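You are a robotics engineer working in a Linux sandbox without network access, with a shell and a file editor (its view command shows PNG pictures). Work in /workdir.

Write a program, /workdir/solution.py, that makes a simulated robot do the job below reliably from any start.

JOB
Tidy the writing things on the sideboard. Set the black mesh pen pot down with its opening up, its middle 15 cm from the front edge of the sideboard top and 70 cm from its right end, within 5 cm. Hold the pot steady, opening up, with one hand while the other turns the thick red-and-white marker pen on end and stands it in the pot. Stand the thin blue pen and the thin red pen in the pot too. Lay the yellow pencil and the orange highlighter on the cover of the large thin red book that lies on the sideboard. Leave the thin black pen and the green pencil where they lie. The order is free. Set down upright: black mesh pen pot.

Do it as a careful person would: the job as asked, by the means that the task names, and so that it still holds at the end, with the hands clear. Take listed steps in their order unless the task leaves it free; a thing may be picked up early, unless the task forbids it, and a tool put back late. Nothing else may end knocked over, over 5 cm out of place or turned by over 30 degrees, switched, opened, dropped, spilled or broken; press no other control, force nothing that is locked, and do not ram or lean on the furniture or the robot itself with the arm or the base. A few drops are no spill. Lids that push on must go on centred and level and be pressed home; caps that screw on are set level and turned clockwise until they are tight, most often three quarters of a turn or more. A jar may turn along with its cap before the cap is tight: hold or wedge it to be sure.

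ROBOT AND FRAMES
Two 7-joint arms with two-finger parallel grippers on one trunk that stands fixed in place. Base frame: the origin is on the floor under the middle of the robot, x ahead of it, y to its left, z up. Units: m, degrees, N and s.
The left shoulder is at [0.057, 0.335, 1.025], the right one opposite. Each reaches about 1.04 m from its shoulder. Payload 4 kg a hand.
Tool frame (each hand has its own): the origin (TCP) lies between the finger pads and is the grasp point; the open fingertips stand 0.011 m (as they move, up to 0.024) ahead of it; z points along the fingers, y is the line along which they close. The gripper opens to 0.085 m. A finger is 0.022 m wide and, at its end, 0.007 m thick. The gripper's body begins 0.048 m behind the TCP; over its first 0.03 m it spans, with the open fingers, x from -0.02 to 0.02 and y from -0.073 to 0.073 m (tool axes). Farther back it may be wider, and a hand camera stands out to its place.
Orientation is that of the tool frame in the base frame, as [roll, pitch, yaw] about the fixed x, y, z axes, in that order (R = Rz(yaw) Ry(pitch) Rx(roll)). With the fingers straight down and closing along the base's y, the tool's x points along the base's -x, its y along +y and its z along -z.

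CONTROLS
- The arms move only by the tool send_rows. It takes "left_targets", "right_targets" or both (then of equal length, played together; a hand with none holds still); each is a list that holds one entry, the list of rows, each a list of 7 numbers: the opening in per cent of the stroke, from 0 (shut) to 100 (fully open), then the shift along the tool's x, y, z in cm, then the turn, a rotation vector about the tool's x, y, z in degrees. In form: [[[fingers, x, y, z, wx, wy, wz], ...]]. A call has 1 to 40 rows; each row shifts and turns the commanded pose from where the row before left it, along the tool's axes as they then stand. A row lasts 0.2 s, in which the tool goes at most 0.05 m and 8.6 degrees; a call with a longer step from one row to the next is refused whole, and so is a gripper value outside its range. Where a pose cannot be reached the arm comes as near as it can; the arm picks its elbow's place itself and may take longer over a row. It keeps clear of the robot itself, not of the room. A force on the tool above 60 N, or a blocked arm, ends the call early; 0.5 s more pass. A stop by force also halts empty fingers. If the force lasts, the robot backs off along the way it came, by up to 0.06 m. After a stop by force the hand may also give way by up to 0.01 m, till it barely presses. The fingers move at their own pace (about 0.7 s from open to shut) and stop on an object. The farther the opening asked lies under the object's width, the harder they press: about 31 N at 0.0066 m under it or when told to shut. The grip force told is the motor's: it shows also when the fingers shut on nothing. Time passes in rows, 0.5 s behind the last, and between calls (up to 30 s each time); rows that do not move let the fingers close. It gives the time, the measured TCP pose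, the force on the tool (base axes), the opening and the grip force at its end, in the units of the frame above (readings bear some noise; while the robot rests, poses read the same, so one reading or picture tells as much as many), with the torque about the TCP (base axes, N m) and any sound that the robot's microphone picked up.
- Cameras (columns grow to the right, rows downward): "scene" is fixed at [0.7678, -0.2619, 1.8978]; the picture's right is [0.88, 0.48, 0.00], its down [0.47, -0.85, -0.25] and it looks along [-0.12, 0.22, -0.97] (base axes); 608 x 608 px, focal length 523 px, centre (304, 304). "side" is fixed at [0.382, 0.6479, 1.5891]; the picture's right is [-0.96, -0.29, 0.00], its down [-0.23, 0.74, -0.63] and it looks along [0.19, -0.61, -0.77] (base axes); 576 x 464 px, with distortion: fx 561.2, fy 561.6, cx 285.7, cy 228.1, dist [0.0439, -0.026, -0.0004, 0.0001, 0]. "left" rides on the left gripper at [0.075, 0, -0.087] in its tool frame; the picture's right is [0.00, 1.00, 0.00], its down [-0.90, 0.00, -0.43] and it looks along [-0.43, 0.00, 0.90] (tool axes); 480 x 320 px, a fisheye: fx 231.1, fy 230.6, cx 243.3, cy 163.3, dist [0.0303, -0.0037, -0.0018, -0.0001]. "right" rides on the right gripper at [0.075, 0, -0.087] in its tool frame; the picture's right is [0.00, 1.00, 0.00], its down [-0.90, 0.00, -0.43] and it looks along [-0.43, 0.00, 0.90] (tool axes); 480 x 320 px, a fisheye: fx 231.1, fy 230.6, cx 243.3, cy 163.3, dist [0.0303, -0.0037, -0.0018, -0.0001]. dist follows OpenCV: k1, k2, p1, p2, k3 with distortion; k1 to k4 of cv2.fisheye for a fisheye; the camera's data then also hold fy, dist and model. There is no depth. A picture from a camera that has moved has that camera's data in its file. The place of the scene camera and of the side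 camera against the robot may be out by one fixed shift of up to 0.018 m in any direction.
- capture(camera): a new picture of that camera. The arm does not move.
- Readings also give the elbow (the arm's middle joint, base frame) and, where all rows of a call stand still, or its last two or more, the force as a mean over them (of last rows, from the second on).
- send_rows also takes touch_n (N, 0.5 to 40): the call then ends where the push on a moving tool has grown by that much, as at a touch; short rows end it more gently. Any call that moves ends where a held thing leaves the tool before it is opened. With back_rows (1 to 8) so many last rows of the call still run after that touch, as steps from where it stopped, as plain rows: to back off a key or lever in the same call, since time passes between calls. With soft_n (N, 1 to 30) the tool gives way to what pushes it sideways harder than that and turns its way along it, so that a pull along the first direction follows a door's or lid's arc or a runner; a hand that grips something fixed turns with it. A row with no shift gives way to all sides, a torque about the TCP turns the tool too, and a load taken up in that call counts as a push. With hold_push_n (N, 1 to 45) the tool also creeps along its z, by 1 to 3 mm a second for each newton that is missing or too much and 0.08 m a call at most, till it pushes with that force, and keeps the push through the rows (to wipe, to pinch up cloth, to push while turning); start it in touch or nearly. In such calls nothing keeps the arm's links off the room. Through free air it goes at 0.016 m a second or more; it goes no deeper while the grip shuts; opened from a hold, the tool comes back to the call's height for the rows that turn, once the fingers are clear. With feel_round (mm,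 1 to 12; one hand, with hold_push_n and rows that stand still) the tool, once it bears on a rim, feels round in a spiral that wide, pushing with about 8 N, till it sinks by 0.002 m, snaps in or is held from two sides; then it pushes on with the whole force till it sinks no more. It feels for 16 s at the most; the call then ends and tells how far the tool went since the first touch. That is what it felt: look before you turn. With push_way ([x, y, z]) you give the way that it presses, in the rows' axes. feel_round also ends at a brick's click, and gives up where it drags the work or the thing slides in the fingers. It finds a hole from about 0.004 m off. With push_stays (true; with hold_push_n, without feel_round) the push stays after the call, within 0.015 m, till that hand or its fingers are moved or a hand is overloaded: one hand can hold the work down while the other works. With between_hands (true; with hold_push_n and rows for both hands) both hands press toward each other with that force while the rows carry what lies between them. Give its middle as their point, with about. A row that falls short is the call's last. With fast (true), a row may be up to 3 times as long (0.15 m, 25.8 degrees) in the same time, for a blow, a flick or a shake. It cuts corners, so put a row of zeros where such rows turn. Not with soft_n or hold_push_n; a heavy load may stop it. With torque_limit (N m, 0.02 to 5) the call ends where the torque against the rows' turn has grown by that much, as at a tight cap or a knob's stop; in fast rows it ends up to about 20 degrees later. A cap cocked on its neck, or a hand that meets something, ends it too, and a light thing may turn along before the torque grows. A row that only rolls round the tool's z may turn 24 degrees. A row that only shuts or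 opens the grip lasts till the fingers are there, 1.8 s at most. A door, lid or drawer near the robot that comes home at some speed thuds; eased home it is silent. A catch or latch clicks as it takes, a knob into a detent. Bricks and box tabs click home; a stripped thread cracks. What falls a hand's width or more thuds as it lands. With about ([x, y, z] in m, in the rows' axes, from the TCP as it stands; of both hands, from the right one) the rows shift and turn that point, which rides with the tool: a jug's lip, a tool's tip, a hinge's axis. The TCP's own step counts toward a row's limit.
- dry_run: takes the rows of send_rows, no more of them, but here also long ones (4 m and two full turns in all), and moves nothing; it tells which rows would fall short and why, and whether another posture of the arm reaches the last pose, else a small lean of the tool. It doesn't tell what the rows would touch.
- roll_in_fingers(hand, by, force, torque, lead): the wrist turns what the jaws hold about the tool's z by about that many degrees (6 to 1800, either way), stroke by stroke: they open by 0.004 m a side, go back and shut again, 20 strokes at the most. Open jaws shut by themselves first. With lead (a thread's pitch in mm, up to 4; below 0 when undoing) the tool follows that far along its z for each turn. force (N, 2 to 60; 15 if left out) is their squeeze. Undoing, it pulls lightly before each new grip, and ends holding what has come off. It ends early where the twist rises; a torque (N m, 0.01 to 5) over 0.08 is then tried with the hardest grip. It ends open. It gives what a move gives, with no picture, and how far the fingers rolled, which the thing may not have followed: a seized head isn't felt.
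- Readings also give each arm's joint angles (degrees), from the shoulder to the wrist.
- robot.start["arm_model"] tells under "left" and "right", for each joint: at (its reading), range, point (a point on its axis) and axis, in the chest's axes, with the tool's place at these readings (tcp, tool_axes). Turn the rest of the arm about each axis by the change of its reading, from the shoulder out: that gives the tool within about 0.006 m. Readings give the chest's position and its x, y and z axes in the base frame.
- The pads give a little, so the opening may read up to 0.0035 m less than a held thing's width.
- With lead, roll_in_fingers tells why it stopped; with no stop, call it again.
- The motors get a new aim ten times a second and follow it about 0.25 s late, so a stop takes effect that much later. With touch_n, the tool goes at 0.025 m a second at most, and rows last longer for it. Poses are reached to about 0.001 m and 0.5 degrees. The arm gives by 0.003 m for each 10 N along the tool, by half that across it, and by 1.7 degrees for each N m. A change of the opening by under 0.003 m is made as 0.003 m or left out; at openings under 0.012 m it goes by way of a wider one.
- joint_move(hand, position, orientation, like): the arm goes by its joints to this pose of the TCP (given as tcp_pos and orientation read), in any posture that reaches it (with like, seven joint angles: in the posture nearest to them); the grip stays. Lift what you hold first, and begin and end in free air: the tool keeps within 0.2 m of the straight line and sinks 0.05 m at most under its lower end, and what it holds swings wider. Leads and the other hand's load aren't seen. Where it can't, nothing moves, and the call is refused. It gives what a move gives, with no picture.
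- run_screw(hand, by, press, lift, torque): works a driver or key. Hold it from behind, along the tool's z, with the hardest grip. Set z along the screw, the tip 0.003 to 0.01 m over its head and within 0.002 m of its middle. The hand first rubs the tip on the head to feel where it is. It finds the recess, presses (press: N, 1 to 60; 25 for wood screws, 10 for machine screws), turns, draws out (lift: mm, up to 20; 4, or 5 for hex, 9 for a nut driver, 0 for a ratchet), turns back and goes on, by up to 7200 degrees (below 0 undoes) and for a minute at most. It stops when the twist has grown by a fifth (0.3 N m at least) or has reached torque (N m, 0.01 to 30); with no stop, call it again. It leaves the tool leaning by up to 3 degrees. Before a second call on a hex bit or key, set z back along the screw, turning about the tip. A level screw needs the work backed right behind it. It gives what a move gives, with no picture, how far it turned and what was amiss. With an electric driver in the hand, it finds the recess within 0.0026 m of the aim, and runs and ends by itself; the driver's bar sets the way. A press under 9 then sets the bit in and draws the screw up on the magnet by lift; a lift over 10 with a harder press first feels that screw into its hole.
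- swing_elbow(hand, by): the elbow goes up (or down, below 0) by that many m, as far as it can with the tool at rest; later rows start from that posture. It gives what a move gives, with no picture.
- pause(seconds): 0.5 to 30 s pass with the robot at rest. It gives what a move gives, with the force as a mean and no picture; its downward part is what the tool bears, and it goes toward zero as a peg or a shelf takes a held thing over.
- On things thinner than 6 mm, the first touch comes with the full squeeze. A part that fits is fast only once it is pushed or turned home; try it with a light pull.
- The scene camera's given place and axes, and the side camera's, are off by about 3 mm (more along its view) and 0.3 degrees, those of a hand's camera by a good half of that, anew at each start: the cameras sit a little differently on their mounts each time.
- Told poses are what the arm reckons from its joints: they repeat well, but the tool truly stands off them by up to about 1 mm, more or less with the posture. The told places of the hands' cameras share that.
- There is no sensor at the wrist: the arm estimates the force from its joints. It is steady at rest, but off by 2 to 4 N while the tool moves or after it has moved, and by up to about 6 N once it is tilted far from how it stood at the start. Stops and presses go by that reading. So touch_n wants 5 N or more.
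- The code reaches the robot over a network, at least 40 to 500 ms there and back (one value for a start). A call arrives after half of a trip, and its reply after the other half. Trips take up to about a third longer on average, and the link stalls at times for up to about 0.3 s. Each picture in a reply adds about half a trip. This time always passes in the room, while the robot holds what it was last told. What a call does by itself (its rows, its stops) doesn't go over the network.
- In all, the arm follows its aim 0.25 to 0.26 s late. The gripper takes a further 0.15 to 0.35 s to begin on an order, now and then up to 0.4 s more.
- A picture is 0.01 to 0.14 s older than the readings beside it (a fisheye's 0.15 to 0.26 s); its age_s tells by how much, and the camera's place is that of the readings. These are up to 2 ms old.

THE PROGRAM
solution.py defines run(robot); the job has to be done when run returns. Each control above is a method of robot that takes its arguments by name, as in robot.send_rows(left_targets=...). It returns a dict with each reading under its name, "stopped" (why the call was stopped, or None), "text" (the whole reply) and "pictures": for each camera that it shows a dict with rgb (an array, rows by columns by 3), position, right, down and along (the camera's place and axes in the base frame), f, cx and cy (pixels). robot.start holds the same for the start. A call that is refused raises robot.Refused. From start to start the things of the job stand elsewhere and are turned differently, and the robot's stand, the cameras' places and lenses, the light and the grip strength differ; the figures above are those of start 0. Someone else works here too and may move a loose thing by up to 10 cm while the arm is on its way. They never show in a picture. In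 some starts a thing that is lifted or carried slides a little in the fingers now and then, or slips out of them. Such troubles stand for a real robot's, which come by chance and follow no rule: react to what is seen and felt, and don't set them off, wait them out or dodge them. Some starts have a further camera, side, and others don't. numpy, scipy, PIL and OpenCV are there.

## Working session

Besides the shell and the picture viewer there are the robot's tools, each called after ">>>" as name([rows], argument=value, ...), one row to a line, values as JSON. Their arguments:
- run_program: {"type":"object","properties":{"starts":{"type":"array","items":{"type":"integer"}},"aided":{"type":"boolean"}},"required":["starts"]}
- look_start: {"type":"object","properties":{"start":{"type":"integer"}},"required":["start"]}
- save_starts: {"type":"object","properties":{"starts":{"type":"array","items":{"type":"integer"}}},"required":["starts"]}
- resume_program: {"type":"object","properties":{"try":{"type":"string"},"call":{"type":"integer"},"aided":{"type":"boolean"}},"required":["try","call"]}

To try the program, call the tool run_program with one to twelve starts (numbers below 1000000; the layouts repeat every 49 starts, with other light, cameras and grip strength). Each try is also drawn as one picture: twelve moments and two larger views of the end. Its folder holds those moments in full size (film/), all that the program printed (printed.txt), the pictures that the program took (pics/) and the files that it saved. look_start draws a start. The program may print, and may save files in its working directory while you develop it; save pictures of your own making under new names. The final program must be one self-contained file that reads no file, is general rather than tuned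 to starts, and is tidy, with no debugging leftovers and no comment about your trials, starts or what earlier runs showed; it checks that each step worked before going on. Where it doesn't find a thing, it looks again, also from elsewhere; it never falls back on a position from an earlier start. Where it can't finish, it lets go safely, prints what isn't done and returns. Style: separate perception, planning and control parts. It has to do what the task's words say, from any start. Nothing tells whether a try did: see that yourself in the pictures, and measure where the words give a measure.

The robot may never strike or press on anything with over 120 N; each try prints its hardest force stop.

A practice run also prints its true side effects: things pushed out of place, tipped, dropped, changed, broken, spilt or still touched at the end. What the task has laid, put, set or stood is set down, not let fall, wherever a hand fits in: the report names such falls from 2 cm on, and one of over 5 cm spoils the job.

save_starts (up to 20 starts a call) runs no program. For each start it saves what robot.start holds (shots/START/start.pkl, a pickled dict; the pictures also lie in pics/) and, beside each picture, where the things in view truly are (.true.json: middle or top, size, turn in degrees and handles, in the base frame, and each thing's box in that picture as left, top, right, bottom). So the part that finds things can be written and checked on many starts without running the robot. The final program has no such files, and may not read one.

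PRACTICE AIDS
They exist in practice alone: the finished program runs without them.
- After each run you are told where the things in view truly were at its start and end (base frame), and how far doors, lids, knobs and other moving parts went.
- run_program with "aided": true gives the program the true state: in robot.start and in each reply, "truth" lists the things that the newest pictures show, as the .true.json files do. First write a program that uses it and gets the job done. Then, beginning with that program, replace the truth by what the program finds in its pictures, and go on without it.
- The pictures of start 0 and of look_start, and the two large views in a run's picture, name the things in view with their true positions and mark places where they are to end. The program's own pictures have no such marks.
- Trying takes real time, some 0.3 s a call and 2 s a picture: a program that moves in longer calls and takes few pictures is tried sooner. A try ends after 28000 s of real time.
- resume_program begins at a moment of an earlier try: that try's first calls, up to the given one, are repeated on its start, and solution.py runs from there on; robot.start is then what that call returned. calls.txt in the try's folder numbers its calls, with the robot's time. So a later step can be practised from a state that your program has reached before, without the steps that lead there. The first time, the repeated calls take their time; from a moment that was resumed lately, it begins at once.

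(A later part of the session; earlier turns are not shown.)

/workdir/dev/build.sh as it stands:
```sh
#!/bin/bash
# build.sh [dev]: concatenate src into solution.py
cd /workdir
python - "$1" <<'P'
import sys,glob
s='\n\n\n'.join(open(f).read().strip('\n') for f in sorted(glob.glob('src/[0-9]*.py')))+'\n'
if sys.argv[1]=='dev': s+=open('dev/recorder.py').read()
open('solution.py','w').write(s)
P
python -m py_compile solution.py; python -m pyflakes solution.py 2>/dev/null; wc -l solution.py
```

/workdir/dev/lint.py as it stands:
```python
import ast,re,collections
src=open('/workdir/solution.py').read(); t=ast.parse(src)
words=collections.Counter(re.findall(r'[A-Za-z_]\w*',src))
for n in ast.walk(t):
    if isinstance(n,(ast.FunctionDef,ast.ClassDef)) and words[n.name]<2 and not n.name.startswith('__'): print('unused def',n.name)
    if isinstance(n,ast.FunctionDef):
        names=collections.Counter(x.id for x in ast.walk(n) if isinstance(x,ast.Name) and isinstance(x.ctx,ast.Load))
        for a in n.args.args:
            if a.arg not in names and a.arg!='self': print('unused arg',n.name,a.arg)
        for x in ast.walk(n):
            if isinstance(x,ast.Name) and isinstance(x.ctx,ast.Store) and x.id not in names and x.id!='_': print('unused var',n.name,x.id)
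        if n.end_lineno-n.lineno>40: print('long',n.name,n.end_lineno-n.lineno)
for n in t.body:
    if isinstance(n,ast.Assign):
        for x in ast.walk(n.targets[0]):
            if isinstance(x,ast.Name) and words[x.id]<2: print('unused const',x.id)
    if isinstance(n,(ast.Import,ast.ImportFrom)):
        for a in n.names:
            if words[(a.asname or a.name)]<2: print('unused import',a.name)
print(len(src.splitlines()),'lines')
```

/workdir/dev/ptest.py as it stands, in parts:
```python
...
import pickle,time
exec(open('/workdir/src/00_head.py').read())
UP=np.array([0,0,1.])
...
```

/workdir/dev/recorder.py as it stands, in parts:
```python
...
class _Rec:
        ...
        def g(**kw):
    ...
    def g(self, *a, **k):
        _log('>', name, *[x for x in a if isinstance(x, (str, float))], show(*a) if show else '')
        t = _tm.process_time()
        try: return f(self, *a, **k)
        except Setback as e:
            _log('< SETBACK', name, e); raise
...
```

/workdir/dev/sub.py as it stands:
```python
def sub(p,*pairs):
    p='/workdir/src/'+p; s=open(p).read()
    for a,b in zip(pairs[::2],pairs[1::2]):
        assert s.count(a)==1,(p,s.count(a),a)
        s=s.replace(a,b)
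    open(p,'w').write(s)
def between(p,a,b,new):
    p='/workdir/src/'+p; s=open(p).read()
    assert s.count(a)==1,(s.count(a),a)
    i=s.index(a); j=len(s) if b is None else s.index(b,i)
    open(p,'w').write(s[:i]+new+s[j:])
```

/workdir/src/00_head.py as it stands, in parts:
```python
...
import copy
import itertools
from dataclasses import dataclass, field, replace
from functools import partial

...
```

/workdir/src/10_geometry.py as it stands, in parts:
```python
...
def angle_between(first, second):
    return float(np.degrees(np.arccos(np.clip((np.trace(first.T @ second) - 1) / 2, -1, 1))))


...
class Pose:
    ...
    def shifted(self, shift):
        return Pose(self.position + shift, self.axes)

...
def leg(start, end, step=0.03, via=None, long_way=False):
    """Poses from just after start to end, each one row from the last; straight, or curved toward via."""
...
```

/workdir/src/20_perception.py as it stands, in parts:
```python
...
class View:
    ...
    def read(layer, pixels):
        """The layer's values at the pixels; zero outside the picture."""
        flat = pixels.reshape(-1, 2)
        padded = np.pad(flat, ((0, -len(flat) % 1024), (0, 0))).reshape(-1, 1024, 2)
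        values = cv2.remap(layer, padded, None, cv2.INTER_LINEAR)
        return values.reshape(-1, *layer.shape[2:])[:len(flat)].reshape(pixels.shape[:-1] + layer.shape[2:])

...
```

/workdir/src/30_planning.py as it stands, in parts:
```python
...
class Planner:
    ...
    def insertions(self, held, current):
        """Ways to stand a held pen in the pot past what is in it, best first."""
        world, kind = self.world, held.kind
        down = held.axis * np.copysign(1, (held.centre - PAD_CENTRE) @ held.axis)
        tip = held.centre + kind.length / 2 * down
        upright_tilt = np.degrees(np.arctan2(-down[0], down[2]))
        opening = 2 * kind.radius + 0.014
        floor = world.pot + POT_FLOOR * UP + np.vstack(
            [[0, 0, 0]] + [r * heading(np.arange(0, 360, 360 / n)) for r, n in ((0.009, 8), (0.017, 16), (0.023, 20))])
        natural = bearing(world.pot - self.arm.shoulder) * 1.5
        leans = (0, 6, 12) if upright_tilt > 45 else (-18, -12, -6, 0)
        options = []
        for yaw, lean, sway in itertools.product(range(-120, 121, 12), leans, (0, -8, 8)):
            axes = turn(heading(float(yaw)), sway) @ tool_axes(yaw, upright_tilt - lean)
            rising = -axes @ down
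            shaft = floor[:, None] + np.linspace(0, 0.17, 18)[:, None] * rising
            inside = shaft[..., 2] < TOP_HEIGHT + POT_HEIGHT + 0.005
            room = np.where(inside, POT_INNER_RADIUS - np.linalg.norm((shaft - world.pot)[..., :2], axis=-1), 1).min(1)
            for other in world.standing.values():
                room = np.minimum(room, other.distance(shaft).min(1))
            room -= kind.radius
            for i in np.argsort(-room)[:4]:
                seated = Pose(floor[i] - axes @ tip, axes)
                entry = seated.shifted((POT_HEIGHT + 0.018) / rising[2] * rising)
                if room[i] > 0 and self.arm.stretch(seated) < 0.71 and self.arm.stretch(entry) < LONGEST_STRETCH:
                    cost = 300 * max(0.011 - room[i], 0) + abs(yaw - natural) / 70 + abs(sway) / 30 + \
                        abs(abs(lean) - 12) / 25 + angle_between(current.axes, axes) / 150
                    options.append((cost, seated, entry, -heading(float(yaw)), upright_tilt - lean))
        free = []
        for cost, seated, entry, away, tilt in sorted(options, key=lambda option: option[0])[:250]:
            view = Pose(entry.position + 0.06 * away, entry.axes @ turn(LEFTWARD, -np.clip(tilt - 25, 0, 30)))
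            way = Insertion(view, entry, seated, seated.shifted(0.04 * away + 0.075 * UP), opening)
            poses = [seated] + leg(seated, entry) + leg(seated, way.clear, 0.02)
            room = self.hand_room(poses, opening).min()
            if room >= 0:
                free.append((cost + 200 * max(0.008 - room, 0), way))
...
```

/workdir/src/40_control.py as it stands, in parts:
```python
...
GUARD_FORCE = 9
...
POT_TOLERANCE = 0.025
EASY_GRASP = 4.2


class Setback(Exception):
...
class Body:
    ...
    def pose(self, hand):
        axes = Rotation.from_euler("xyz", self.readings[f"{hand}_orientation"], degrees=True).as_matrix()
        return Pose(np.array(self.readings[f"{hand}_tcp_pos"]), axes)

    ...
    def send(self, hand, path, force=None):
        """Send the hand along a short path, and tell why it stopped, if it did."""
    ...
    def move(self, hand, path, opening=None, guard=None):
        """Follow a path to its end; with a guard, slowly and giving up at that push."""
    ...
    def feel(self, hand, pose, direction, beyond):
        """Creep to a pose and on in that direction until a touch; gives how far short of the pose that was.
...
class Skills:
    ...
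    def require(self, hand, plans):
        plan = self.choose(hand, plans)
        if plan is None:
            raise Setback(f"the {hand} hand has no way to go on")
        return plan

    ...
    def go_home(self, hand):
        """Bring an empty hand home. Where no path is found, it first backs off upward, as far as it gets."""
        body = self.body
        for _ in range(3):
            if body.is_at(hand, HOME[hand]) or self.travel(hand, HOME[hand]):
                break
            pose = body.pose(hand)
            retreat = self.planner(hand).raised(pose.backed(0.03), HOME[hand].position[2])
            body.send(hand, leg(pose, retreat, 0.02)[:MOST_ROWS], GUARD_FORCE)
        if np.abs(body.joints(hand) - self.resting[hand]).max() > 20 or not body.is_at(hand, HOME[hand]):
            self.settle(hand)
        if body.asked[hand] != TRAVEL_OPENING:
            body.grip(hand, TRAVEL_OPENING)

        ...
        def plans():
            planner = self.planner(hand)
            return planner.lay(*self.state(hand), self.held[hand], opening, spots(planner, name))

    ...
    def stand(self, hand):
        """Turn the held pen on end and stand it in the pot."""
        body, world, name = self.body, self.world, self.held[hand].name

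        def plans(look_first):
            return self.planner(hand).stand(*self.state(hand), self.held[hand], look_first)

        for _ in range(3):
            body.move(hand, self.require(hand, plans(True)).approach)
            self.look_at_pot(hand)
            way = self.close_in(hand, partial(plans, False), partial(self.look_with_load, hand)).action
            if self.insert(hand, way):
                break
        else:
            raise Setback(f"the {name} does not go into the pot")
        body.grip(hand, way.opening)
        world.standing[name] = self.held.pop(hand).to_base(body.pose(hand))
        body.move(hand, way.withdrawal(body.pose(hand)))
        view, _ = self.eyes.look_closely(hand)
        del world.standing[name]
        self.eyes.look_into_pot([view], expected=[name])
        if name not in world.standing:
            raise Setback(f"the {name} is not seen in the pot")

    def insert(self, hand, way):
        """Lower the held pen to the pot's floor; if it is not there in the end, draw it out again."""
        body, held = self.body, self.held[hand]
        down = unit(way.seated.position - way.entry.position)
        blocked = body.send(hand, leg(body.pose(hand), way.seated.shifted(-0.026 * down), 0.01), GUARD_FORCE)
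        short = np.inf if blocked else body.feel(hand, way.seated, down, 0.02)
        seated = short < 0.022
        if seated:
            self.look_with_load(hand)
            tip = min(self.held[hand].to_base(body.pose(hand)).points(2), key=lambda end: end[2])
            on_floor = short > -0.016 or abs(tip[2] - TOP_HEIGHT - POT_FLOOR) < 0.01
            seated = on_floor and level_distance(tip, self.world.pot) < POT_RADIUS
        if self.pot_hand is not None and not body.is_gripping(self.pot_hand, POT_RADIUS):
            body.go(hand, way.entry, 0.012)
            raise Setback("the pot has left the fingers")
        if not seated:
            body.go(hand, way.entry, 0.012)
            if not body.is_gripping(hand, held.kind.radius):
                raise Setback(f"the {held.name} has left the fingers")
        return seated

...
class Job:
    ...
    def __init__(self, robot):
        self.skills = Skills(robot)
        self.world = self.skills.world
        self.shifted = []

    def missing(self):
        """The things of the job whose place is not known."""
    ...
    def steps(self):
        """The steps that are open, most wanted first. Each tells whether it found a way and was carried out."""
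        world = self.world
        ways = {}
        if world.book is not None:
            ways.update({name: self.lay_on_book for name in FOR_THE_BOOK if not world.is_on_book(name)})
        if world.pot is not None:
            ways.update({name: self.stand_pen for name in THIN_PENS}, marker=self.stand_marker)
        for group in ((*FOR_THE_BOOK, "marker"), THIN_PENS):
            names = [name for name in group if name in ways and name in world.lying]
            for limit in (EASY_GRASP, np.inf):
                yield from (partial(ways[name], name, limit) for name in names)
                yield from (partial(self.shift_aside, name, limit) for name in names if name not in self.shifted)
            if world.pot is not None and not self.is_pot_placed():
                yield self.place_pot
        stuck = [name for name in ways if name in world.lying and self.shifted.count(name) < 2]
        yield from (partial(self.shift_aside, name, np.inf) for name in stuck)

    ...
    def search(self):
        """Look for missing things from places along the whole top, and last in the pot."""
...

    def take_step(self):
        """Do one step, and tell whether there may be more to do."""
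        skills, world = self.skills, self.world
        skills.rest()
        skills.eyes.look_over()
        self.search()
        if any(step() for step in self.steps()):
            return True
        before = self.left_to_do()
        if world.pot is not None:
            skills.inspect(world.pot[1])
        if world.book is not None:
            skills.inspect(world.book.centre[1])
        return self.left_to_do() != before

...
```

View /workdir/dev/m0.png

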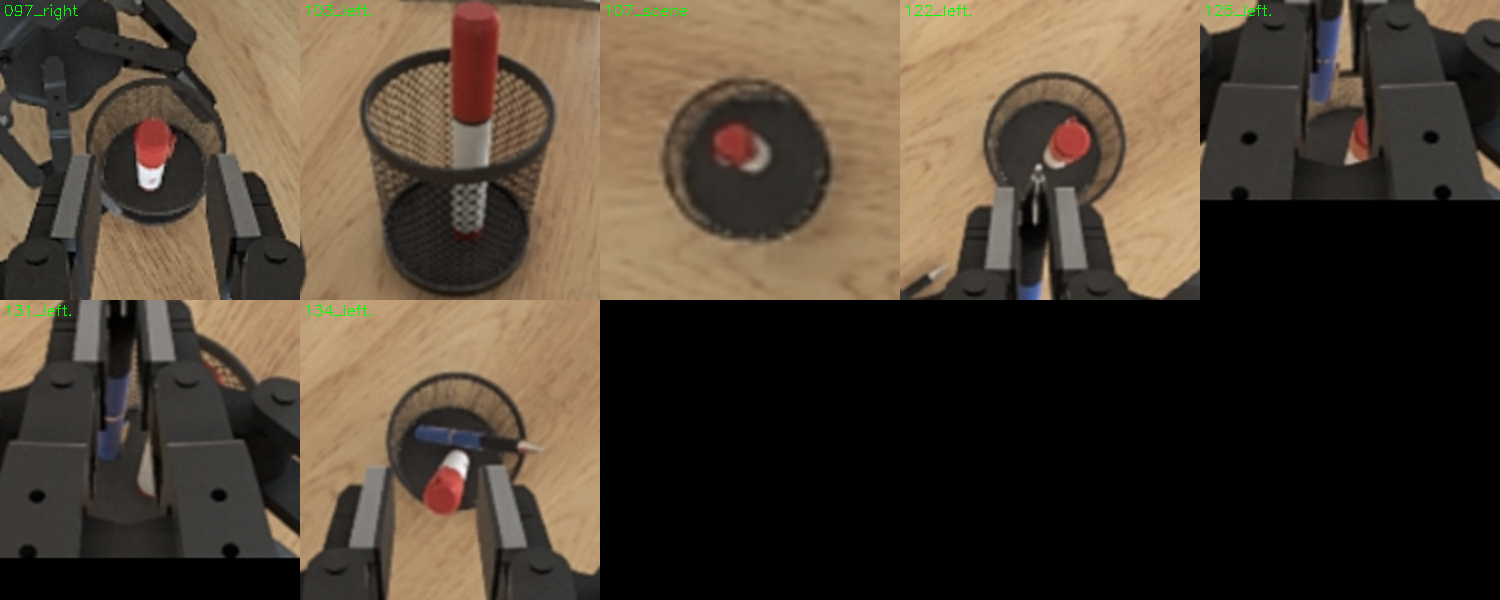

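```bash
cd /workdir && export OMP_NUM_THREADS=1 && cat > dev/tmp2.py <<'E'
import sys; sys.path.insert(0,'/workdir/dev')
from sub import *
sub('30_planning.py','''        """Ways to stand a held pen in the pot past what is in it, best first."""
''','''        """Ways to stand a held pen in the pot past what is in it, best first.

        The pen is let go with some lean, so that it settles against the rim and leaves room for the next.
        """
''','''            rising = -axes @ down
''','''            rising = -axes @ down
            stays_upright = held.name == "marker" and rising[2] > np.cos(np.radians(9.5))
''','''abs(abs(lean) - 12) / 25 + angle_between(current.axes, axes) / 150
''','''abs(abs(lean) - 12) / 25 + angle_between(current.axes, axes) / 150 + 1.5 * stays_upright
''')
sub('40_control.py','''        for _ in range(3):
            body.move(hand, self.require(hand, plans(True)).approach)
''','''        for slack in SEATING_SLACKS:
            body.move(hand, self.require(hand, plans(True)).approach)
''','if self.insert(hand, way):','if self.insert(hand, way, slack):',
'''    def insert(self, hand, way):
        """Lower the held pen to the pot's floor; if it is not there in the end, draw it out again."""
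''','''    def insert(self, hand, way, slack):
        """Lower the held pen to the pot's floor; if it is not there in the end, within slack, draw it out again."""
''','''        blocked = body.send(hand, leg(body.pose(hand), way.seated.shifted(-0.026 * down), 0.01), GUARD_FORCE)
        short = np.inf if blocked else body.feel(hand, way.seated, down, 0.02)
        seated = short < 0.022
''','''        if body.send(hand, leg(body.pose(hand), way.seated.shifted(-0.026 * down), 0.01), GUARD_FORCE):
            short = (way.seated.position - body.pose(hand).position) @ down
        else:
            short = body.feel(hand, way.seated, down, 0.02)
        seated = short < slack
''','EASY_GRASP = 4.2\n','EASY_GRASP = 4.2\nSEATING_SLACKS = (0.015, 0.02, 0.035)\n',
'''        self.shifted = []
''','''        self.shifted = []
        self.setbacks = Counter()
''','''        """The steps that are open, most wanted first. Each tells whether it found a way and was carried out."""
''','''        """The steps that are open, most wanted first, each as a method and its arguments.

        Such a method tells whether it found a way and was carried out.
        """
''','yield from (partial(ways[name], name, limit) for name in names)','yield from ((ways[name], name, limit) for name in names)',
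'yield from (partial(self.shift_aside, name, limit) for name in names if name not in self.shifted)','yield from ((self.shift_aside, name, limit) for name in names if name not in self.shifted)',
'yield self.place_pot','yield (self.place_pot,)',
'yield from (partial(self.shift_aside, name, np.inf) for name in stuck)','yield from ((self.shift_aside, name, np.inf) for name in stuck)',
'''        if any(step() for step in self.steps()):
            return True
''','''        if any(self.attempt(*step) for step in sorted(self.steps(), key=lambda step: self.setbacks[step] // 3)):
            return True
''','''    def take_step(self):
        """Do one step, and tell whether there may be more to do."""
''','''    def attempt(self, method, *arguments):
        try:
            return method(*arguments)
        except Setback:
            self.setbacks[(method, *arguments)] += 1
            raise

    def take_step(self):
        """Do one step, and tell whether there may be more to do. Steps that keep failing give way to the others."""
''')
sub('00_head.py','import itertools\n','import itertools\nfrom collections import Counter\n')
E
python dev/tmp2.py && dev/build.sh && python dev/lint.py; timeout 570 python dev/fake.py -m 5 0 4 8 11 16 22 29 31 37 40 44 47 | cut -c1-250
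```

```text
1944 solution.py
1944 lines
 0  21s sp7 j2 -7 wall16 rs1 yel:r0.0 m45 hig:r2.8 m49 pot:l-60 mar:r0.0 blu:l0.0 red:l0.0
 4  27s sp11 j2 -6 wall13 rs2 *yel yel:r0.0 m33 pot:l-60 mar:r0.0 hig:l0.7 ASIDE hig:r0.0 m36 blu:l0.3 red:l0.3
 8  24s sp8 j2 -7 wall15 rs3 yel:r0.0 m32 *hig hig:r0.0 m50 pot:l-60 *mar mar:r0.0 blu:l0.0 red:l0.3
11  24s sp9 j2 -13 wall8 rs3 yel:r0.0 m43 hig:r3.1 m45 *pot pot:l-60 mar:r0.0 *blu blu:l0.0 red:l0.0
16  28s sp7 j2 -10 wall18 rs3 *yel yel:r2.4 m46 hig:r0.0 m37 pot:l-60 mar:r0.0 *blu blu:l0.3 *red red:l0.0
22  26s sp12 j2 -7 wall17 rs1 *yel yel:r0.0 m36 *hig hig:r0.0 m34 pot:l-60 mar:r0.0 *blu blu:l0.0 red:l0.7
29  30s sp13 j2 -6 wall20 rs1 *yel yel:r0.0 m32 pot:l-60 mar:r0.0 hig:l2.0 ASIDE hig:r0.0 m37 *blu blu:l0.0 red:l0.7
31  26s sp9 j2 -8 wall16 rs1 yel:r0.0 m37 hig:r2.5 m49 pot:l-75 mar:r0.2 *blu blu:l0.0 *red red:l0.0
37  27s sp8 j2 -7 wall9 rs2 *yel yel:r0.0 m35 hig:r0.4 m46 pot:l-60 *mar mar:r0.3 *blu blu:l0.0 red:l0.3
40  26s sp4 j2 -11 wall21 rs3 *yel yel:r0.0 m43 hig:r0.0 m42 pot:l-60 *mar mar:r0.0 blu:l0.0 red:l0.0
44  25s sp11 j2 -8 wall15 rs2 *yel yel:r2.4 m44 hig:r0.0 m37 pot:l-75 mar:r0.0 *blu blu:l0.2 red:l0.0
47  26s sp11 j2 -6 wall15 rs2 *yel yel:r0.0 m44 hig:r0.0 m51 *pot pot:l-60 *mar mar:r0.7 *blu blu:l0.3 red:l0.0
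```

```bash
cd /workdir && export OMP_NUM_THREADS=1 && cat > dev/slips.py <<'E'
import re,glob,sys,numpy as np
n_starts=0
for d in sorted(glob.glob('/workdir/runs/0*_start*')):
    if int(d.split('/')[-1][:3])<int(sys.argv[1]): continue
    try: L=open(d+'/log.txt').read().split('\n')
    except: continue
    n_starts+=1; name=None; prev=None
    pr=open(d+'/printed.txt').read(); g=re.search(r'goal \[(\S+) +(\S+)',pr)
    front=float(g[1])-0.15 if g else np.nan
    for i,l in enumerate(L):
        m=re.search(r'> pick \w+ (.*?) $',l)
        if m: name=m[1].strip()
        m=re.search(r'> (grasp|lay|stand|insert|hold_pot) ',l)
        if m: st=m[1]
        m=re.search(r'\] [lr] (\d+) +\S* ?\[([^\]]*)\].*stopped in row (\d+).*left the tool',l)
        if m:
            p=np.array(m[2].split(),float); land=None
            for k in L[i:i+60]:
                mm=re.search(r'find_lying '+name+r' q(\S+) seen\S+ '+name+r' \[([^\]]*)\] b(\S+)',k)
                if mm and float(mm[1])>0.45: land=np.array(mm[2].split(),float); break
            print(d.split('/')[-1],name,st,f'row {m[3]}/{m[1]}','tcp',np.round(p-(front,0,0.8),3),'land',None if land is None else np.round(land-(front,0,0.8),3),'thud' if 'thud' in l else '')
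print(n_starts)
E
python dev/slips.py 5
```

```text
008_start0 highlighter lay row 5/15 tcp [ 0.289 -0.118  0.07 ] land [ 0.314 -0.065  0.008] 
008_start0 blue pen grasp row 5/5 tcp [0.159 0.364 0.065] land [0.108 0.364 0.005] 
010_start11 highlighter lay row 4/21 tcp [ 0.309 -0.274  0.091] land [ 0.382 -0.247  0.008] 
011_start78 highlighter lay row 5/25 tcp [0.281 0.053 0.13 ] land [0.3   0.035 0.008] 
011_start78 red pen grasp row 5/5 tcp [0.18  0.264 0.064] land [0.138 0.264 0.005] 
012_start112 red pen grasp row 5/5 tcp [0.151 0.376 0.064] land [0.123 0.321 0.005] 
014_start187 red pen grasp row 5/5 tcp [0.187 0.286 0.063] land [0.127 0.29  0.005] 
015_start91 marker stand row 12/24 tcp [ 0.08  -0.055  0.146] land [ 0.083 -0.064  0.008] 
016_start181 marker stand row 20/26 tcp [0.104 0.019 0.202] land [0.07  0.031 0.008] 
016_start181 blue pen stand row 13/16 tcp [0.115 0.131 0.211] land [0.1   0.17  0.005] 
016_start200 highlighter lay row 4/29 tcp [0.293 0.131 0.122] land [0.32  0.118 0.008] 
016_start207 red pen stand row 17/20 tcp [0.096 0.122 0.216] land [0.09  0.14  0.005] thud
016_start207 red pen stand row 37/40 tcp [0.101 0.12  0.237] land [0.154 0.146 0.005] 
80
```

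```bash
cd /workdir && dev/build.sh dev
```

```text
2036 solution.py
```

>>> run_program(starts=[210,211,212,213,214,215,216,217,218,219,220,221], aided=true)

```text
start 210: the program ran to its end; ended at 338 s after 182 calls; force stops 0; side effects: none; picture: runs/017_start210/film.png
truly, at the start (base frame, m): pen pot middle [0.657, 0.248, 0.849], turned -143.0 degrees; sideboard top top [0.638, 0.12, 0.8], turned -90.0 degrees; marker pen middle [0.53, 0.026, 0.809], turned 0.0 degrees; pen middle [0.52, 0.416, 0.805], turned 0.0 degrees; pen middle [0.548, 0.318, 0.805], turned 62.0 degrees; pencil middle [0.649, -0.017, 0.804], turned -1.0 degrees; paperback middle [0.63, -0.3, 0.817], turned -63.0 degrees; highlighter middle [0.7, 0.053, 0.808], turned -43.0 degrees
truly, at the end (base frame, m): pen pot middle [0.579, 0.121, 0.849], turned -157.0 degrees; sideboard top top [0.638, 0.12, 0.8], turned -90.0 degrees; marker pen middle [0.589, 0.134, 0.869], turned -119.0 degrees; pen middle [0.576, 0.114, 0.863], turned 121.0 degrees; pen middle [0.557, 0.117, 0.875], turned 85.0 degrees; pencil middle [0.629, -0.275, 0.826], turned -46.0 degrees; paperback middle [0.63, -0.3, 0.817], turned -62.0 degrees; highlighter middle [0.619, -0.321, 0.83], turned -43.0 degrees; paperback middle [0.63, -0.3, 0.806], turned 36.0 degrees
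truly, parts that move: top sideboard drawer slides from 0 (shut) to 308 (open) mm: 0 at the start, 0 to 0 on the way, 0 at the end; left sideboard door turns from 0 (shut) to 108 (open) degrees: 0 at the start, 0 to 0 on the way, 0 at the end
The writing things are tidied.
cpu 49 calls 182 goal [0.579 0.122] depth 0.417 len 1.393

start 211: the program ran to its end; ended at 394 s after 195 calls; force stops 0; side effects: none; picture: runs/017_start211/film.png
truly, at the start (base frame, m): pen pot middle [0.739, 0.265, 0.849], turned 104.0 degrees; sideboard top top [0.688, 0.07, 0.8], turned -90.0 degrees; marker pen middle [0.592, -0.04, 0.809], turned 0.0 degrees; pen middle [0.582, 0.35, 0.805], turned 0.0 degrees; pen middle [0.605, 0.289, 0.805], turned -178.0 degrees; pencil middle [0.618, -0.093, 0.804], turned 4.0 degrees; paperback middle [0.68, -0.35, 0.817], turned -63.0 degrees; highlighter middle [0.788, -0.106, 0.808], turned -49.0 degrees
truly, at the end (base frame, m): pen pot middle [0.63, 0.066, 0.849], turned 76.0 degrees; sideboard top top [0.688, 0.07, 0.8], turned -90.0 degrees; marker pen middle [0.638, 0.076, 0.868], turned -134.0 degrees; pen middle [0.63, 0.089, 0.871], turned 37.0 degrees; pen middle [0.657, 0.07, 0.873], turned -119.0 degrees; pencil middle [0.678, -0.321, 0.826], turned -41.0 degrees; paperback middle [0.68, -0.35, 0.817], turned -61.0 degrees; highlighter middle [0.665, -0.37, 0.83], turned -33.0 degrees; paperback middle [0.68, -0.35, 0.806], turned 29.0 degrees
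truly, parts that move: top sideboard drawer slides from 0 (shut) to 308 (open) mm: 0 at the start, 0 to 0 on the way, 0 at the end
Setback: stopped in row 5 (left hand): the held thing left the tool; the commanded pose is now the measured one
The writing things are tidied.
cpu 50 calls 195 goal [0.629 0.067] depth 0.418 len 1.401

start 212: the program ran to its end; ended at 339 s after 169 calls; force stops 0; side effects: none; picture: runs/017_start212/film.png
truly, at the start (base frame, m): pen pot middle [0.72, 0.18, 0.849], turned -90.0 degrees; sideboard top top [0.688, 0.07, 0.8], turned -90.0 degrees; marker pen middle [0.58, -0.04, 0.809], turned 0.0 degrees; pen middle [0.57, 0.35, 0.805], turned 0.0 degrees; pen middle [0.609, 0.257, 0.805], turned -74.0 degrees; pencil middle [0.807, -0.09, 0.804], turned -84.0 degrees; paperback middle [0.68, -0.35, 0.817], turned -63.0 degrees; highlighter middle [0.575, -0.138, 0.808], turned 157.0 degrees
truly, at the end (base frame, m): pen pot middle [0.629, 0.063, 0.849], turned -104.0 degrees; sideboard top top [0.688, 0.07, 0.8], turned -90.0 degrees; marker pen middle [0.641, 0.074, 0.869], turned -127.0 degrees; pen middle [0.628, 0.055, 0.863], turned -52.0 degrees; pen middle [0.621, 0.042, 0.868], turned 146.0 degrees; pencil middle [0.71, -0.345, 0.826], turned -97.0 degrees; paperback middle [0.68, -0.35, 0.817], turned -60.0 degrees; highlighter middle [0.642, -0.337, 0.83], turned 112.0 degrees; paperback middle [0.68, -0.35, 0.806], turned -15.0 degrees
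truly, parts that move: top sideboard drawer slides from 0 (shut) to 308 (open) mm: 0 at the start, 0 to 0 on the way, 0 at the end
Setback: stopped in row 5 (right hand): the held thing left the tool; the commanded pose is now the measured one
The writing things are tidied.
cpu 42 calls 169 goal [0.628 0.069] depth 0.419 len 1.396

start 213: the program ran to its end; ended at 621 s after 308 calls; force stops 0; side effects: none; picture: runs/017_start213/film.png
truly, at the start (base frame, m): pen pot middle [0.72, 0.238, 0.849], turned -90.0 degrees; sideboard top top [0.688, 0.12, 0.8], turned -90.0 degrees; marker pen middle [0.611, 0.005, 0.809], turned 168.0 degrees; pen middle [0.57, 0.408, 0.805], turned 0.0 degrees; pen middle [0.6, 0.338, 0.805], turned 0.0 degrees; pencil middle [0.484, -0.077, 0.804], turned -91.0 degrees; paperback middle [0.68, -0.3, 0.817], turned -63.0 degrees; highlighter middle [0.764, 0.064, 0.808], turned 7.0 degrees
truly, at the end (base frame, m): pen pot middle [0.631, 0.121, 0.849], turned -90.0 degrees; sideboard top top [0.688, 0.12, 0.8], turned -90.0 degrees; marker pen middle [0.641, 0.134, 0.87], turned 66.0 degrees; pen middle [0.57, 0.408, 0.805], turned 0.0 degrees; pen middle [0.6, 0.338, 0.805], turned 0.0 degrees; pencil middle [0.682, -0.256, 0.826], turned -136.0 degrees; paperback middle [0.68, -0.3, 0.817], turned -64.0 degrees; highlighter middle [0.682, -0.144, 0.808], turned 11.0 degrees
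truly, parts that move: top sideboard drawer slides from 0 (shut) to 308 (open) mm: 0 at the start, 0 to 0 on the way, 0 at the end; middle sideboard drawer slides from 0 (shut) to 308 (open) mm: 0 at the start, 0 to 0 on the way, 0 at the end
Setback: the yellow pencil is not where it was
Setback: the yellow pencil is not where it was
Setback: the yellow pencil is not where it was
Setback: the right hand has no way to go on
Setback: stopped in row 14 (right hand): the held thing left the tool; the commanded pose is now the measured one
Setback: the fingers met something over the highlighter
Setback: the fingers met something over the highlighter
Setback: stopped in row 3 (right hand): the held thing left the tool; the commanded pose is now the measured one
Setback: the fingers met something over the highlighter
Setback: the fingers met something over the highlighter
Setback: the fingers met something over the highlighter
Setback: the fingers met something over the highlighter
Setback: the fingers met something over the highlighter
Setback: the fingers met something over the highlighter
Setback: the fingers met something over the highlighter
Not done: lay the highlighter on the book; stand the blue pen in the pot; stand the red pen in the pot
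cpu 173 calls 308 goal [0.631 0.12 ] depth 0.419 len 1.395

start 214: the program ran to its end; ended at 319 s after 172 calls; force stops 0; side effects: none; picture: runs/017_start214/film.png
truly, at the start (base frame, m): pen pot middle [0.706, 0.202, 0.849], turned -62.0 degrees; sideboard top top [0.688, 0.07, 0.8], turned -90.0 degrees; marker pen middle [0.58, -0.026, 0.809], turned 0.0 degrees; pen middle [0.57, 0.364, 0.805], turned 0.0 degrees; pen middle [0.6, 0.294, 0.805], turned 0.0 degrees; pencil middle [0.562, -0.137, 0.804], turned 176.0 degrees; paperback middle [0.68, -0.35, 0.817], turned -63.0 degrees; highlighter middle [0.725, -0.084, 0.808], turned 31.0 degrees; paperback middle [0.68, -0.35, 0.806], turned 76.0 degrees
truly, at the end (base frame, m): pen pot middle [0.629, 0.068, 0.849], turned -77.0 degrees; sideboard top top [0.688, 0.07, 0.8], turned -90.0 degrees; marker pen middle [0.638, 0.076, 0.868], turned -134.0 degrees; pen middle [0.62, 0.056, 0.864], turned -61.0 degrees; pen middle [0.619, 0.066, 0.866], turned -93.0 degrees; pencil middle [0.681, -0.314, 0.826], turned 145.0 degrees; paperback middle [0.68, -0.35, 0.817], turned -64.0 degrees; highlighter middle [0.688, -0.406, 0.83], turned 15.0 degrees; paperback middle [0.68, -0.35, 0.806], turned 105.0 degrees
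truly, parts that move: top sideboard drawer slides from 0 (shut) to 308 (open) mm: 0 at the start, 0 to 0 on the way, 0 at the end
The writing things are tidied.
cpu 44 calls 172 goal [0.629 0.067] depth 0.422 len 1.400

start 215: the program ran to its end; ended at 339 s after 197 calls; force stops 0; side effects: none; picture: runs/017_start215/film.png
truly, at the start (base frame, m): pen pot middle [0.67, 0.221, 0.849], turned -90.0 degrees; sideboard top top [0.638, 0.12, 0.8], turned -90.0 degrees; marker pen middle [0.567, 0.009, 0.809], turned 144.0 degrees; pen middle [0.52, 0.391, 0.805], turned 0.0 degrees; pen middle [0.55, 0.321, 0.805], turned 0.0 degrees; pencil middle [0.55, -0.079, 0.804], turned 0.0 degrees; paperback middle [0.63, -0.3, 0.817], turned -63.0 degrees; highlighter middle [0.699, 0.079, 0.808], turned -130.0 degrees
truly, at the end (base frame, m): pen pot middle [0.583, 0.117, 0.849], turned -105.0 degrees; sideboard top top [0.638, 0.12, 0.8], turned -90.0 degrees; marker pen middle [0.595, 0.128, 0.87], turned -121.0 degrees; pen middle [0.582, 0.1, 0.867], turned -56.0 degrees; pen middle [0.572, 0.113, 0.863], turned -103.0 degrees; pencil middle [0.626, -0.265, 0.826], turned 45.0 degrees; paperback middle [0.63, -0.3, 0.817], turned -65.0 degrees; highlighter middle [0.647, -0.301, 0.83], turned -130.0 degrees; paperback middle [0.63, -0.3, 0.806], turned -160.0 degrees
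truly, parts that move: top sideboard drawer slides from 0 (shut) to 308 (open) mm: 0 at the start, 0 to 0 on the way, 0 at the end
Setback: stopped in row 8 (left hand): the held thing left the tool; the commanded pose is now the measured one
The writing things are tidied.
cpu 53 calls 197 goal [0.581 0.12 ] depth 0.417 len 1.393

start 216: the program ran to its end; ended at 323 s after 183 calls; force stops 0; side effects: none; picture: runs/017_start216/film.png
truly, at the start (base frame, m): pen pot middle [0.77, 0.19, 0.849], turned -90.0 degrees; sideboard top top [0.738, 0.07, 0.8], turned -90.0 degrees; marker pen middle [0.651, -0.05, 0.809], turned -10.0 degrees; pen middle [0.62, 0.36, 0.805], turned 0.0 degrees; pen middle [0.646, 0.259, 0.805], turned -166.0 degrees; pencil middle [0.572, 0.119, 0.804], turned 56.0 degrees; paperback middle [0.73, -0.35, 0.817], turned -63.0 degrees; highlighter middle [0.795, 0.019, 0.808], turned 40.0 degrees
truly, at the end (base frame, m): pen pot middle [0.676, 0.075, 0.849], turned -95.0 degrees; sideboard top top [0.738, 0.07, 0.8], turned -90.0 degrees; marker pen middle [0.68, 0.086, 0.867], turned -130.0 degrees; pen middle [0.688, 0.058, 0.875], turned -139.0 degrees; pen middle [0.658, 0.067, 0.866], turned -84.0 degrees; pencil middle [0.725, -0.336, 0.826], turned 56.0 degrees; paperback middle [0.73, -0.35, 0.817], turned -65.0 degrees; highlighter middle [0.747, -0.39, 0.83], turned 40.0 degrees
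truly, parts that move: top sideboard drawer slides from 0 (shut) to 308 (open) mm: 0 at the start, 0 to 0 on the way, 0 at the end; middle sideboard drawer slides from 0 (shut) to 308 (open) mm: 0 at the start, 0 to 0 on the way, 0 at the end
The writing things are tidied.
cpu 45 calls 183 goal [0.678 0.074] depth 0.417 len 1.387

start 217: the program ran to its end; ended at 319 s after 172 calls; force stops 0; side effects: none; picture: runs/017_start217/film.png
truly, at the start (base frame, m): pen pot middle [0.738, 0.13, 0.849], turned -90.0 degrees; sideboard top top [0.688, 0.02, 0.8], turned -90.0 degrees; marker pen middle [0.598, -0.09, 0.809], turned 0.0 degrees; pen middle [0.588, 0.3, 0.805], turned 0.0 degrees; pen middle [0.62, 0.197, 0.805], turned 146.0 degrees; pencil middle [0.561, -0.178, 0.804], turned 29.0 degrees; paperback middle [0.68, -0.4, 0.817], turned -63.0 degrees; highlighter middle [0.781, -0.104, 0.808], turned -61.0 degrees
truly, at the end (base frame, m): pen pot middle [0.632, 0.02, 0.849], turned -120.0 degrees; sideboard top top [0.688, 0.02, 0.8], turned -90.0 degrees; marker pen middle [0.645, 0.022, 0.868], turned 40.0 degrees; pen middle [0.629, 0.007, 0.863], turned -43.0 degrees; pen middle [0.629, 0.019, 0.866], turned 125.0 degrees; pencil middle [0.674, -0.366, 0.826], turned 44.0 degrees; paperback middle [0.68, -0.4, 0.817], turned -67.0 degrees; highlighter middle [0.713, -0.419, 0.83], turned -107.0 degrees
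The writing things are tidied.
cpu 43 calls 172 goal [0.631 0.02 ] depth 0.416 len 1.395

start 218: the program ran to its end; ended at 415 s after 186 calls; force stops 0; side effects: none; picture: runs/017_start218/film.png
truly, at the start (base frame, m): pen pot middle [0.753, 0.164, 0.849], turned -6.0 degrees; sideboard top top [0.738, 0.02, 0.8], turned -90.0 degrees; marker pen middle [0.614, -0.09, 0.809], turned 0.0 degrees; pen middle [0.604, 0.3, 0.805], turned 0.0 degrees; pen middle [0.634, 0.23, 0.805], turned 0.0 degrees; pencil middle [0.634, -0.17, 0.804], turned 0.0 degrees; paperback middle [0.73, -0.4, 0.817], turned -63.0 degrees; highlighter middle [0.63, -0.211, 0.808], turned 0.0 degrees
truly, at the end (base frame, m): pen pot middle [0.68, 0.021, 0.849], turned -21.0 degrees; sideboard top top [0.738, 0.02, 0.8], turned -90.0 degrees; marker pen middle [0.694, 0.031, 0.87], turned -129.0 degrees; pen middle [0.684, 0.016, 0.864], turned 0.0 degrees; pen middle [0.7, 0.004, 0.872], turned 15.0 degrees; pencil middle [0.712, -0.386, 0.826], turned 60.0 degrees; paperback middle [0.73, -0.4, 0.817], turned -61.0 degrees; highlighter middle [0.72, -0.462, 0.83], turned 30.0 degrees
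truly, parts that move: top sideboard drawer slides from 0 (shut) to 308 (open) mm: 0 at the start, 0 to 0 on the way, 0 at the end
Setback: the left hand has no way to go on
The writing things are tidied.
cpu 49 calls 186 goal [0.681 0.019] depth 0.419 len 1.396

start 219: the program ran to its end; ended at 350 s after 172 calls; force stops 0; side effects: none; picture: runs/017_start219/film.png
truly, at the start (base frame, m): pen pot middle [0.702, 0.151, 0.849], turned -90.0 degrees; sideboard top top [0.688, 0.02, 0.8], turned -90.0 degrees; marker pen middle [0.61, -0.092, 0.809], turned -172.0 degrees; pen middle [0.55, 0.3, 0.805], turned 0.0 degrees; pen middle [0.59, 0.175, 0.805], turned -136.0 degrees; pencil middle [0.564, -0.173, 0.804], turned -20.0 degrees; paperback middle [0.68, -0.4, 0.817], turned -63.0 degrees; highlighter middle [0.733, -0.043, 0.808], turned 95.0 degrees
truly, at the end (base frame, m): pen pot middle [0.629, 0.021, 0.849], turned -118.0 degrees; sideboard top top [0.688, 0.02, 0.8], turned -90.0 degrees; marker pen middle [0.64, 0.034, 0.87], turned 72.0 degrees; pen middle [0.634, 0.018, 0.864], turned 2.0 degrees; pen middle [0.623, 0.047, 0.873], turned -134.0 degrees; pencil middle [0.674, -0.352, 0.826], turned -35.0 degrees; paperback middle [0.68, -0.4, 0.817], turned -59.0 degrees; highlighter middle [0.639, -0.414, 0.83], turned 95.0 degrees
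truly, parts that move: top sideboard drawer slides from 0 (shut) to 308 (open) mm: 0 at the start, 0 to 0 on the way, 0 at the end; right sideboard door turns from 0 (shut) to 108 (open) degrees: 0 at the start, 0 to 0 on the way, 0 at the end
The writing things are tidied.
cpu 44 calls 172 goal [0.628 0.022] depth 0.422 len 1.402

start 220: the program ran to its end; ended at 378 s after 179 calls; force stops 0; side effects: none; picture: runs/017_start220/film.png
truly, at the start (base frame, m): pen pot middle [0.702, 0.208, 0.849], turned -149.0 degrees; sideboard top top [0.688, 0.07, 0.8], turned -90.0 degrees; marker pen middle [0.61, -0.055, 0.809], turned 23.0 degrees; pen middle [0.558, 0.35, 0.805], turned 0.0 degrees; pen middle [0.583, 0.251, 0.805], turned -105.0 degrees; pencil middle [0.485, 0.039, 0.804], turned -90.0 degrees; paperback middle [0.68, -0.35, 0.817], turned -63.0 degrees; highlighter middle [0.841, 0.123, 0.808], turned -26.0 degrees; paperback middle [0.68, -0.35, 0.806], turned 76.0 degrees
truly, at the end (base frame, m): pen pot middle [0.631, 0.068, 0.849], turned -149.0 degrees; sideboard top top [0.688, 0.07, 0.8], turned -90.0 degrees; marker pen middle [0.632, 0.081, 0.867], turned -131.0 degrees; pen middle [0.619, 0.064, 0.864], turned 136.0 degrees; pen middle [0.634, 0.06, 0.863], turned 52.0 degrees; pencil middle [0.651, -0.344, 0.826], turned -87.0 degrees; paperback middle [0.68, -0.35, 0.817], turned -57.0 degrees; highlighter middle [0.618, -0.335, 0.83], turned -87.0 degrees
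truly, parts that move: top sideboard drawer slides from 0 (shut) to 308 (open) mm: 0 at the start, 0 to 0 on the way, 0 at the end; middle sideboard drawer slides from 0 (shut) to 308 (open) mm: 0 at the start, 0 to 0 on the way, 0 at the end; right sideboard door turns from 0 (shut) to 108 (open) degrees: 0 at the start, 0 to 0 on the way, 0 at the end
The writing things are tidied.
cpu 49 calls 179 goal [0.63 0.07] depth 0.418 len 1.397

start 221: the program ran to its end; ended at 378 s after 202 calls; force stops 0; side effects: none; picture: runs/017_start221/film.png
truly, at the start (base frame, m): pen pot middle [0.657, 0.232, 0.849], turned 6.0 degrees; sideboard top top [0.638, 0.07, 0.8], turned -90.0 degrees; marker pen middle [0.538, -0.027, 0.809], turned -4.0 degrees; pen middle [0.52, 0.35, 0.805], turned 0.0 degrees; pen middle [0.555, 0.259, 0.805], turned 78.0 degrees; pencil middle [0.703, -0.154, 0.804], turned 169.0 degrees; paperback middle [0.63, -0.35, 0.817], turned -63.0 degrees; highlighter middle [0.694, -0.027, 0.808], turned 36.0 degrees
truly, at the end (base frame, m): pen pot middle [0.577, 0.064, 0.849], turned -9.0 degrees; sideboard top top [0.638, 0.07, 0.8], turned -90.0 degrees; marker pen middle [0.588, 0.077, 0.87], turned -121.0 degrees; pen middle [0.581, 0.059, 0.864], turned -20.0 degrees; pen middle [0.588, 0.043, 0.871], turned -9.0 degrees; pencil middle [0.635, -0.329, 0.826], turned 138.0 degrees; paperback middle [0.63, -0.35, 0.817], turned -64.0 degrees; highlighter middle [0.637, -0.406, 0.83], turned -8.0 degrees; paperback middle [0.63, -0.35, 0.806], turned 103.0 degrees
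truly, parts that move: top sideboard drawer slides from 0 (shut) to 308 (open) mm: 0 at the start, 0 to 0 on the way, 0 at the end; middle sideboard drawer slides from 0 (shut) to 308 (open) mm: 0 at the start, 0 to 0 on the way, 0 at the end; left sideboard door turns from 0 (shut) to 108 (open) degrees: 0 at the start, 0 to 0 on the way, 0 at the end
Setback: stopped in row 5 (left hand): the held thing left the tool; the commanded pose is now the measured one
Setback: stopped in row 1 (left hand): the held thing left the tool; the commanded pose is now the measured one
Setback: stopped in row 8 (left hand): the held thing left the tool; the commanded pose is now the measured one
The writing things are tidied.
cpu 54 calls 202 goal [0.578 0.067] depth 0.417 len 1.394
```

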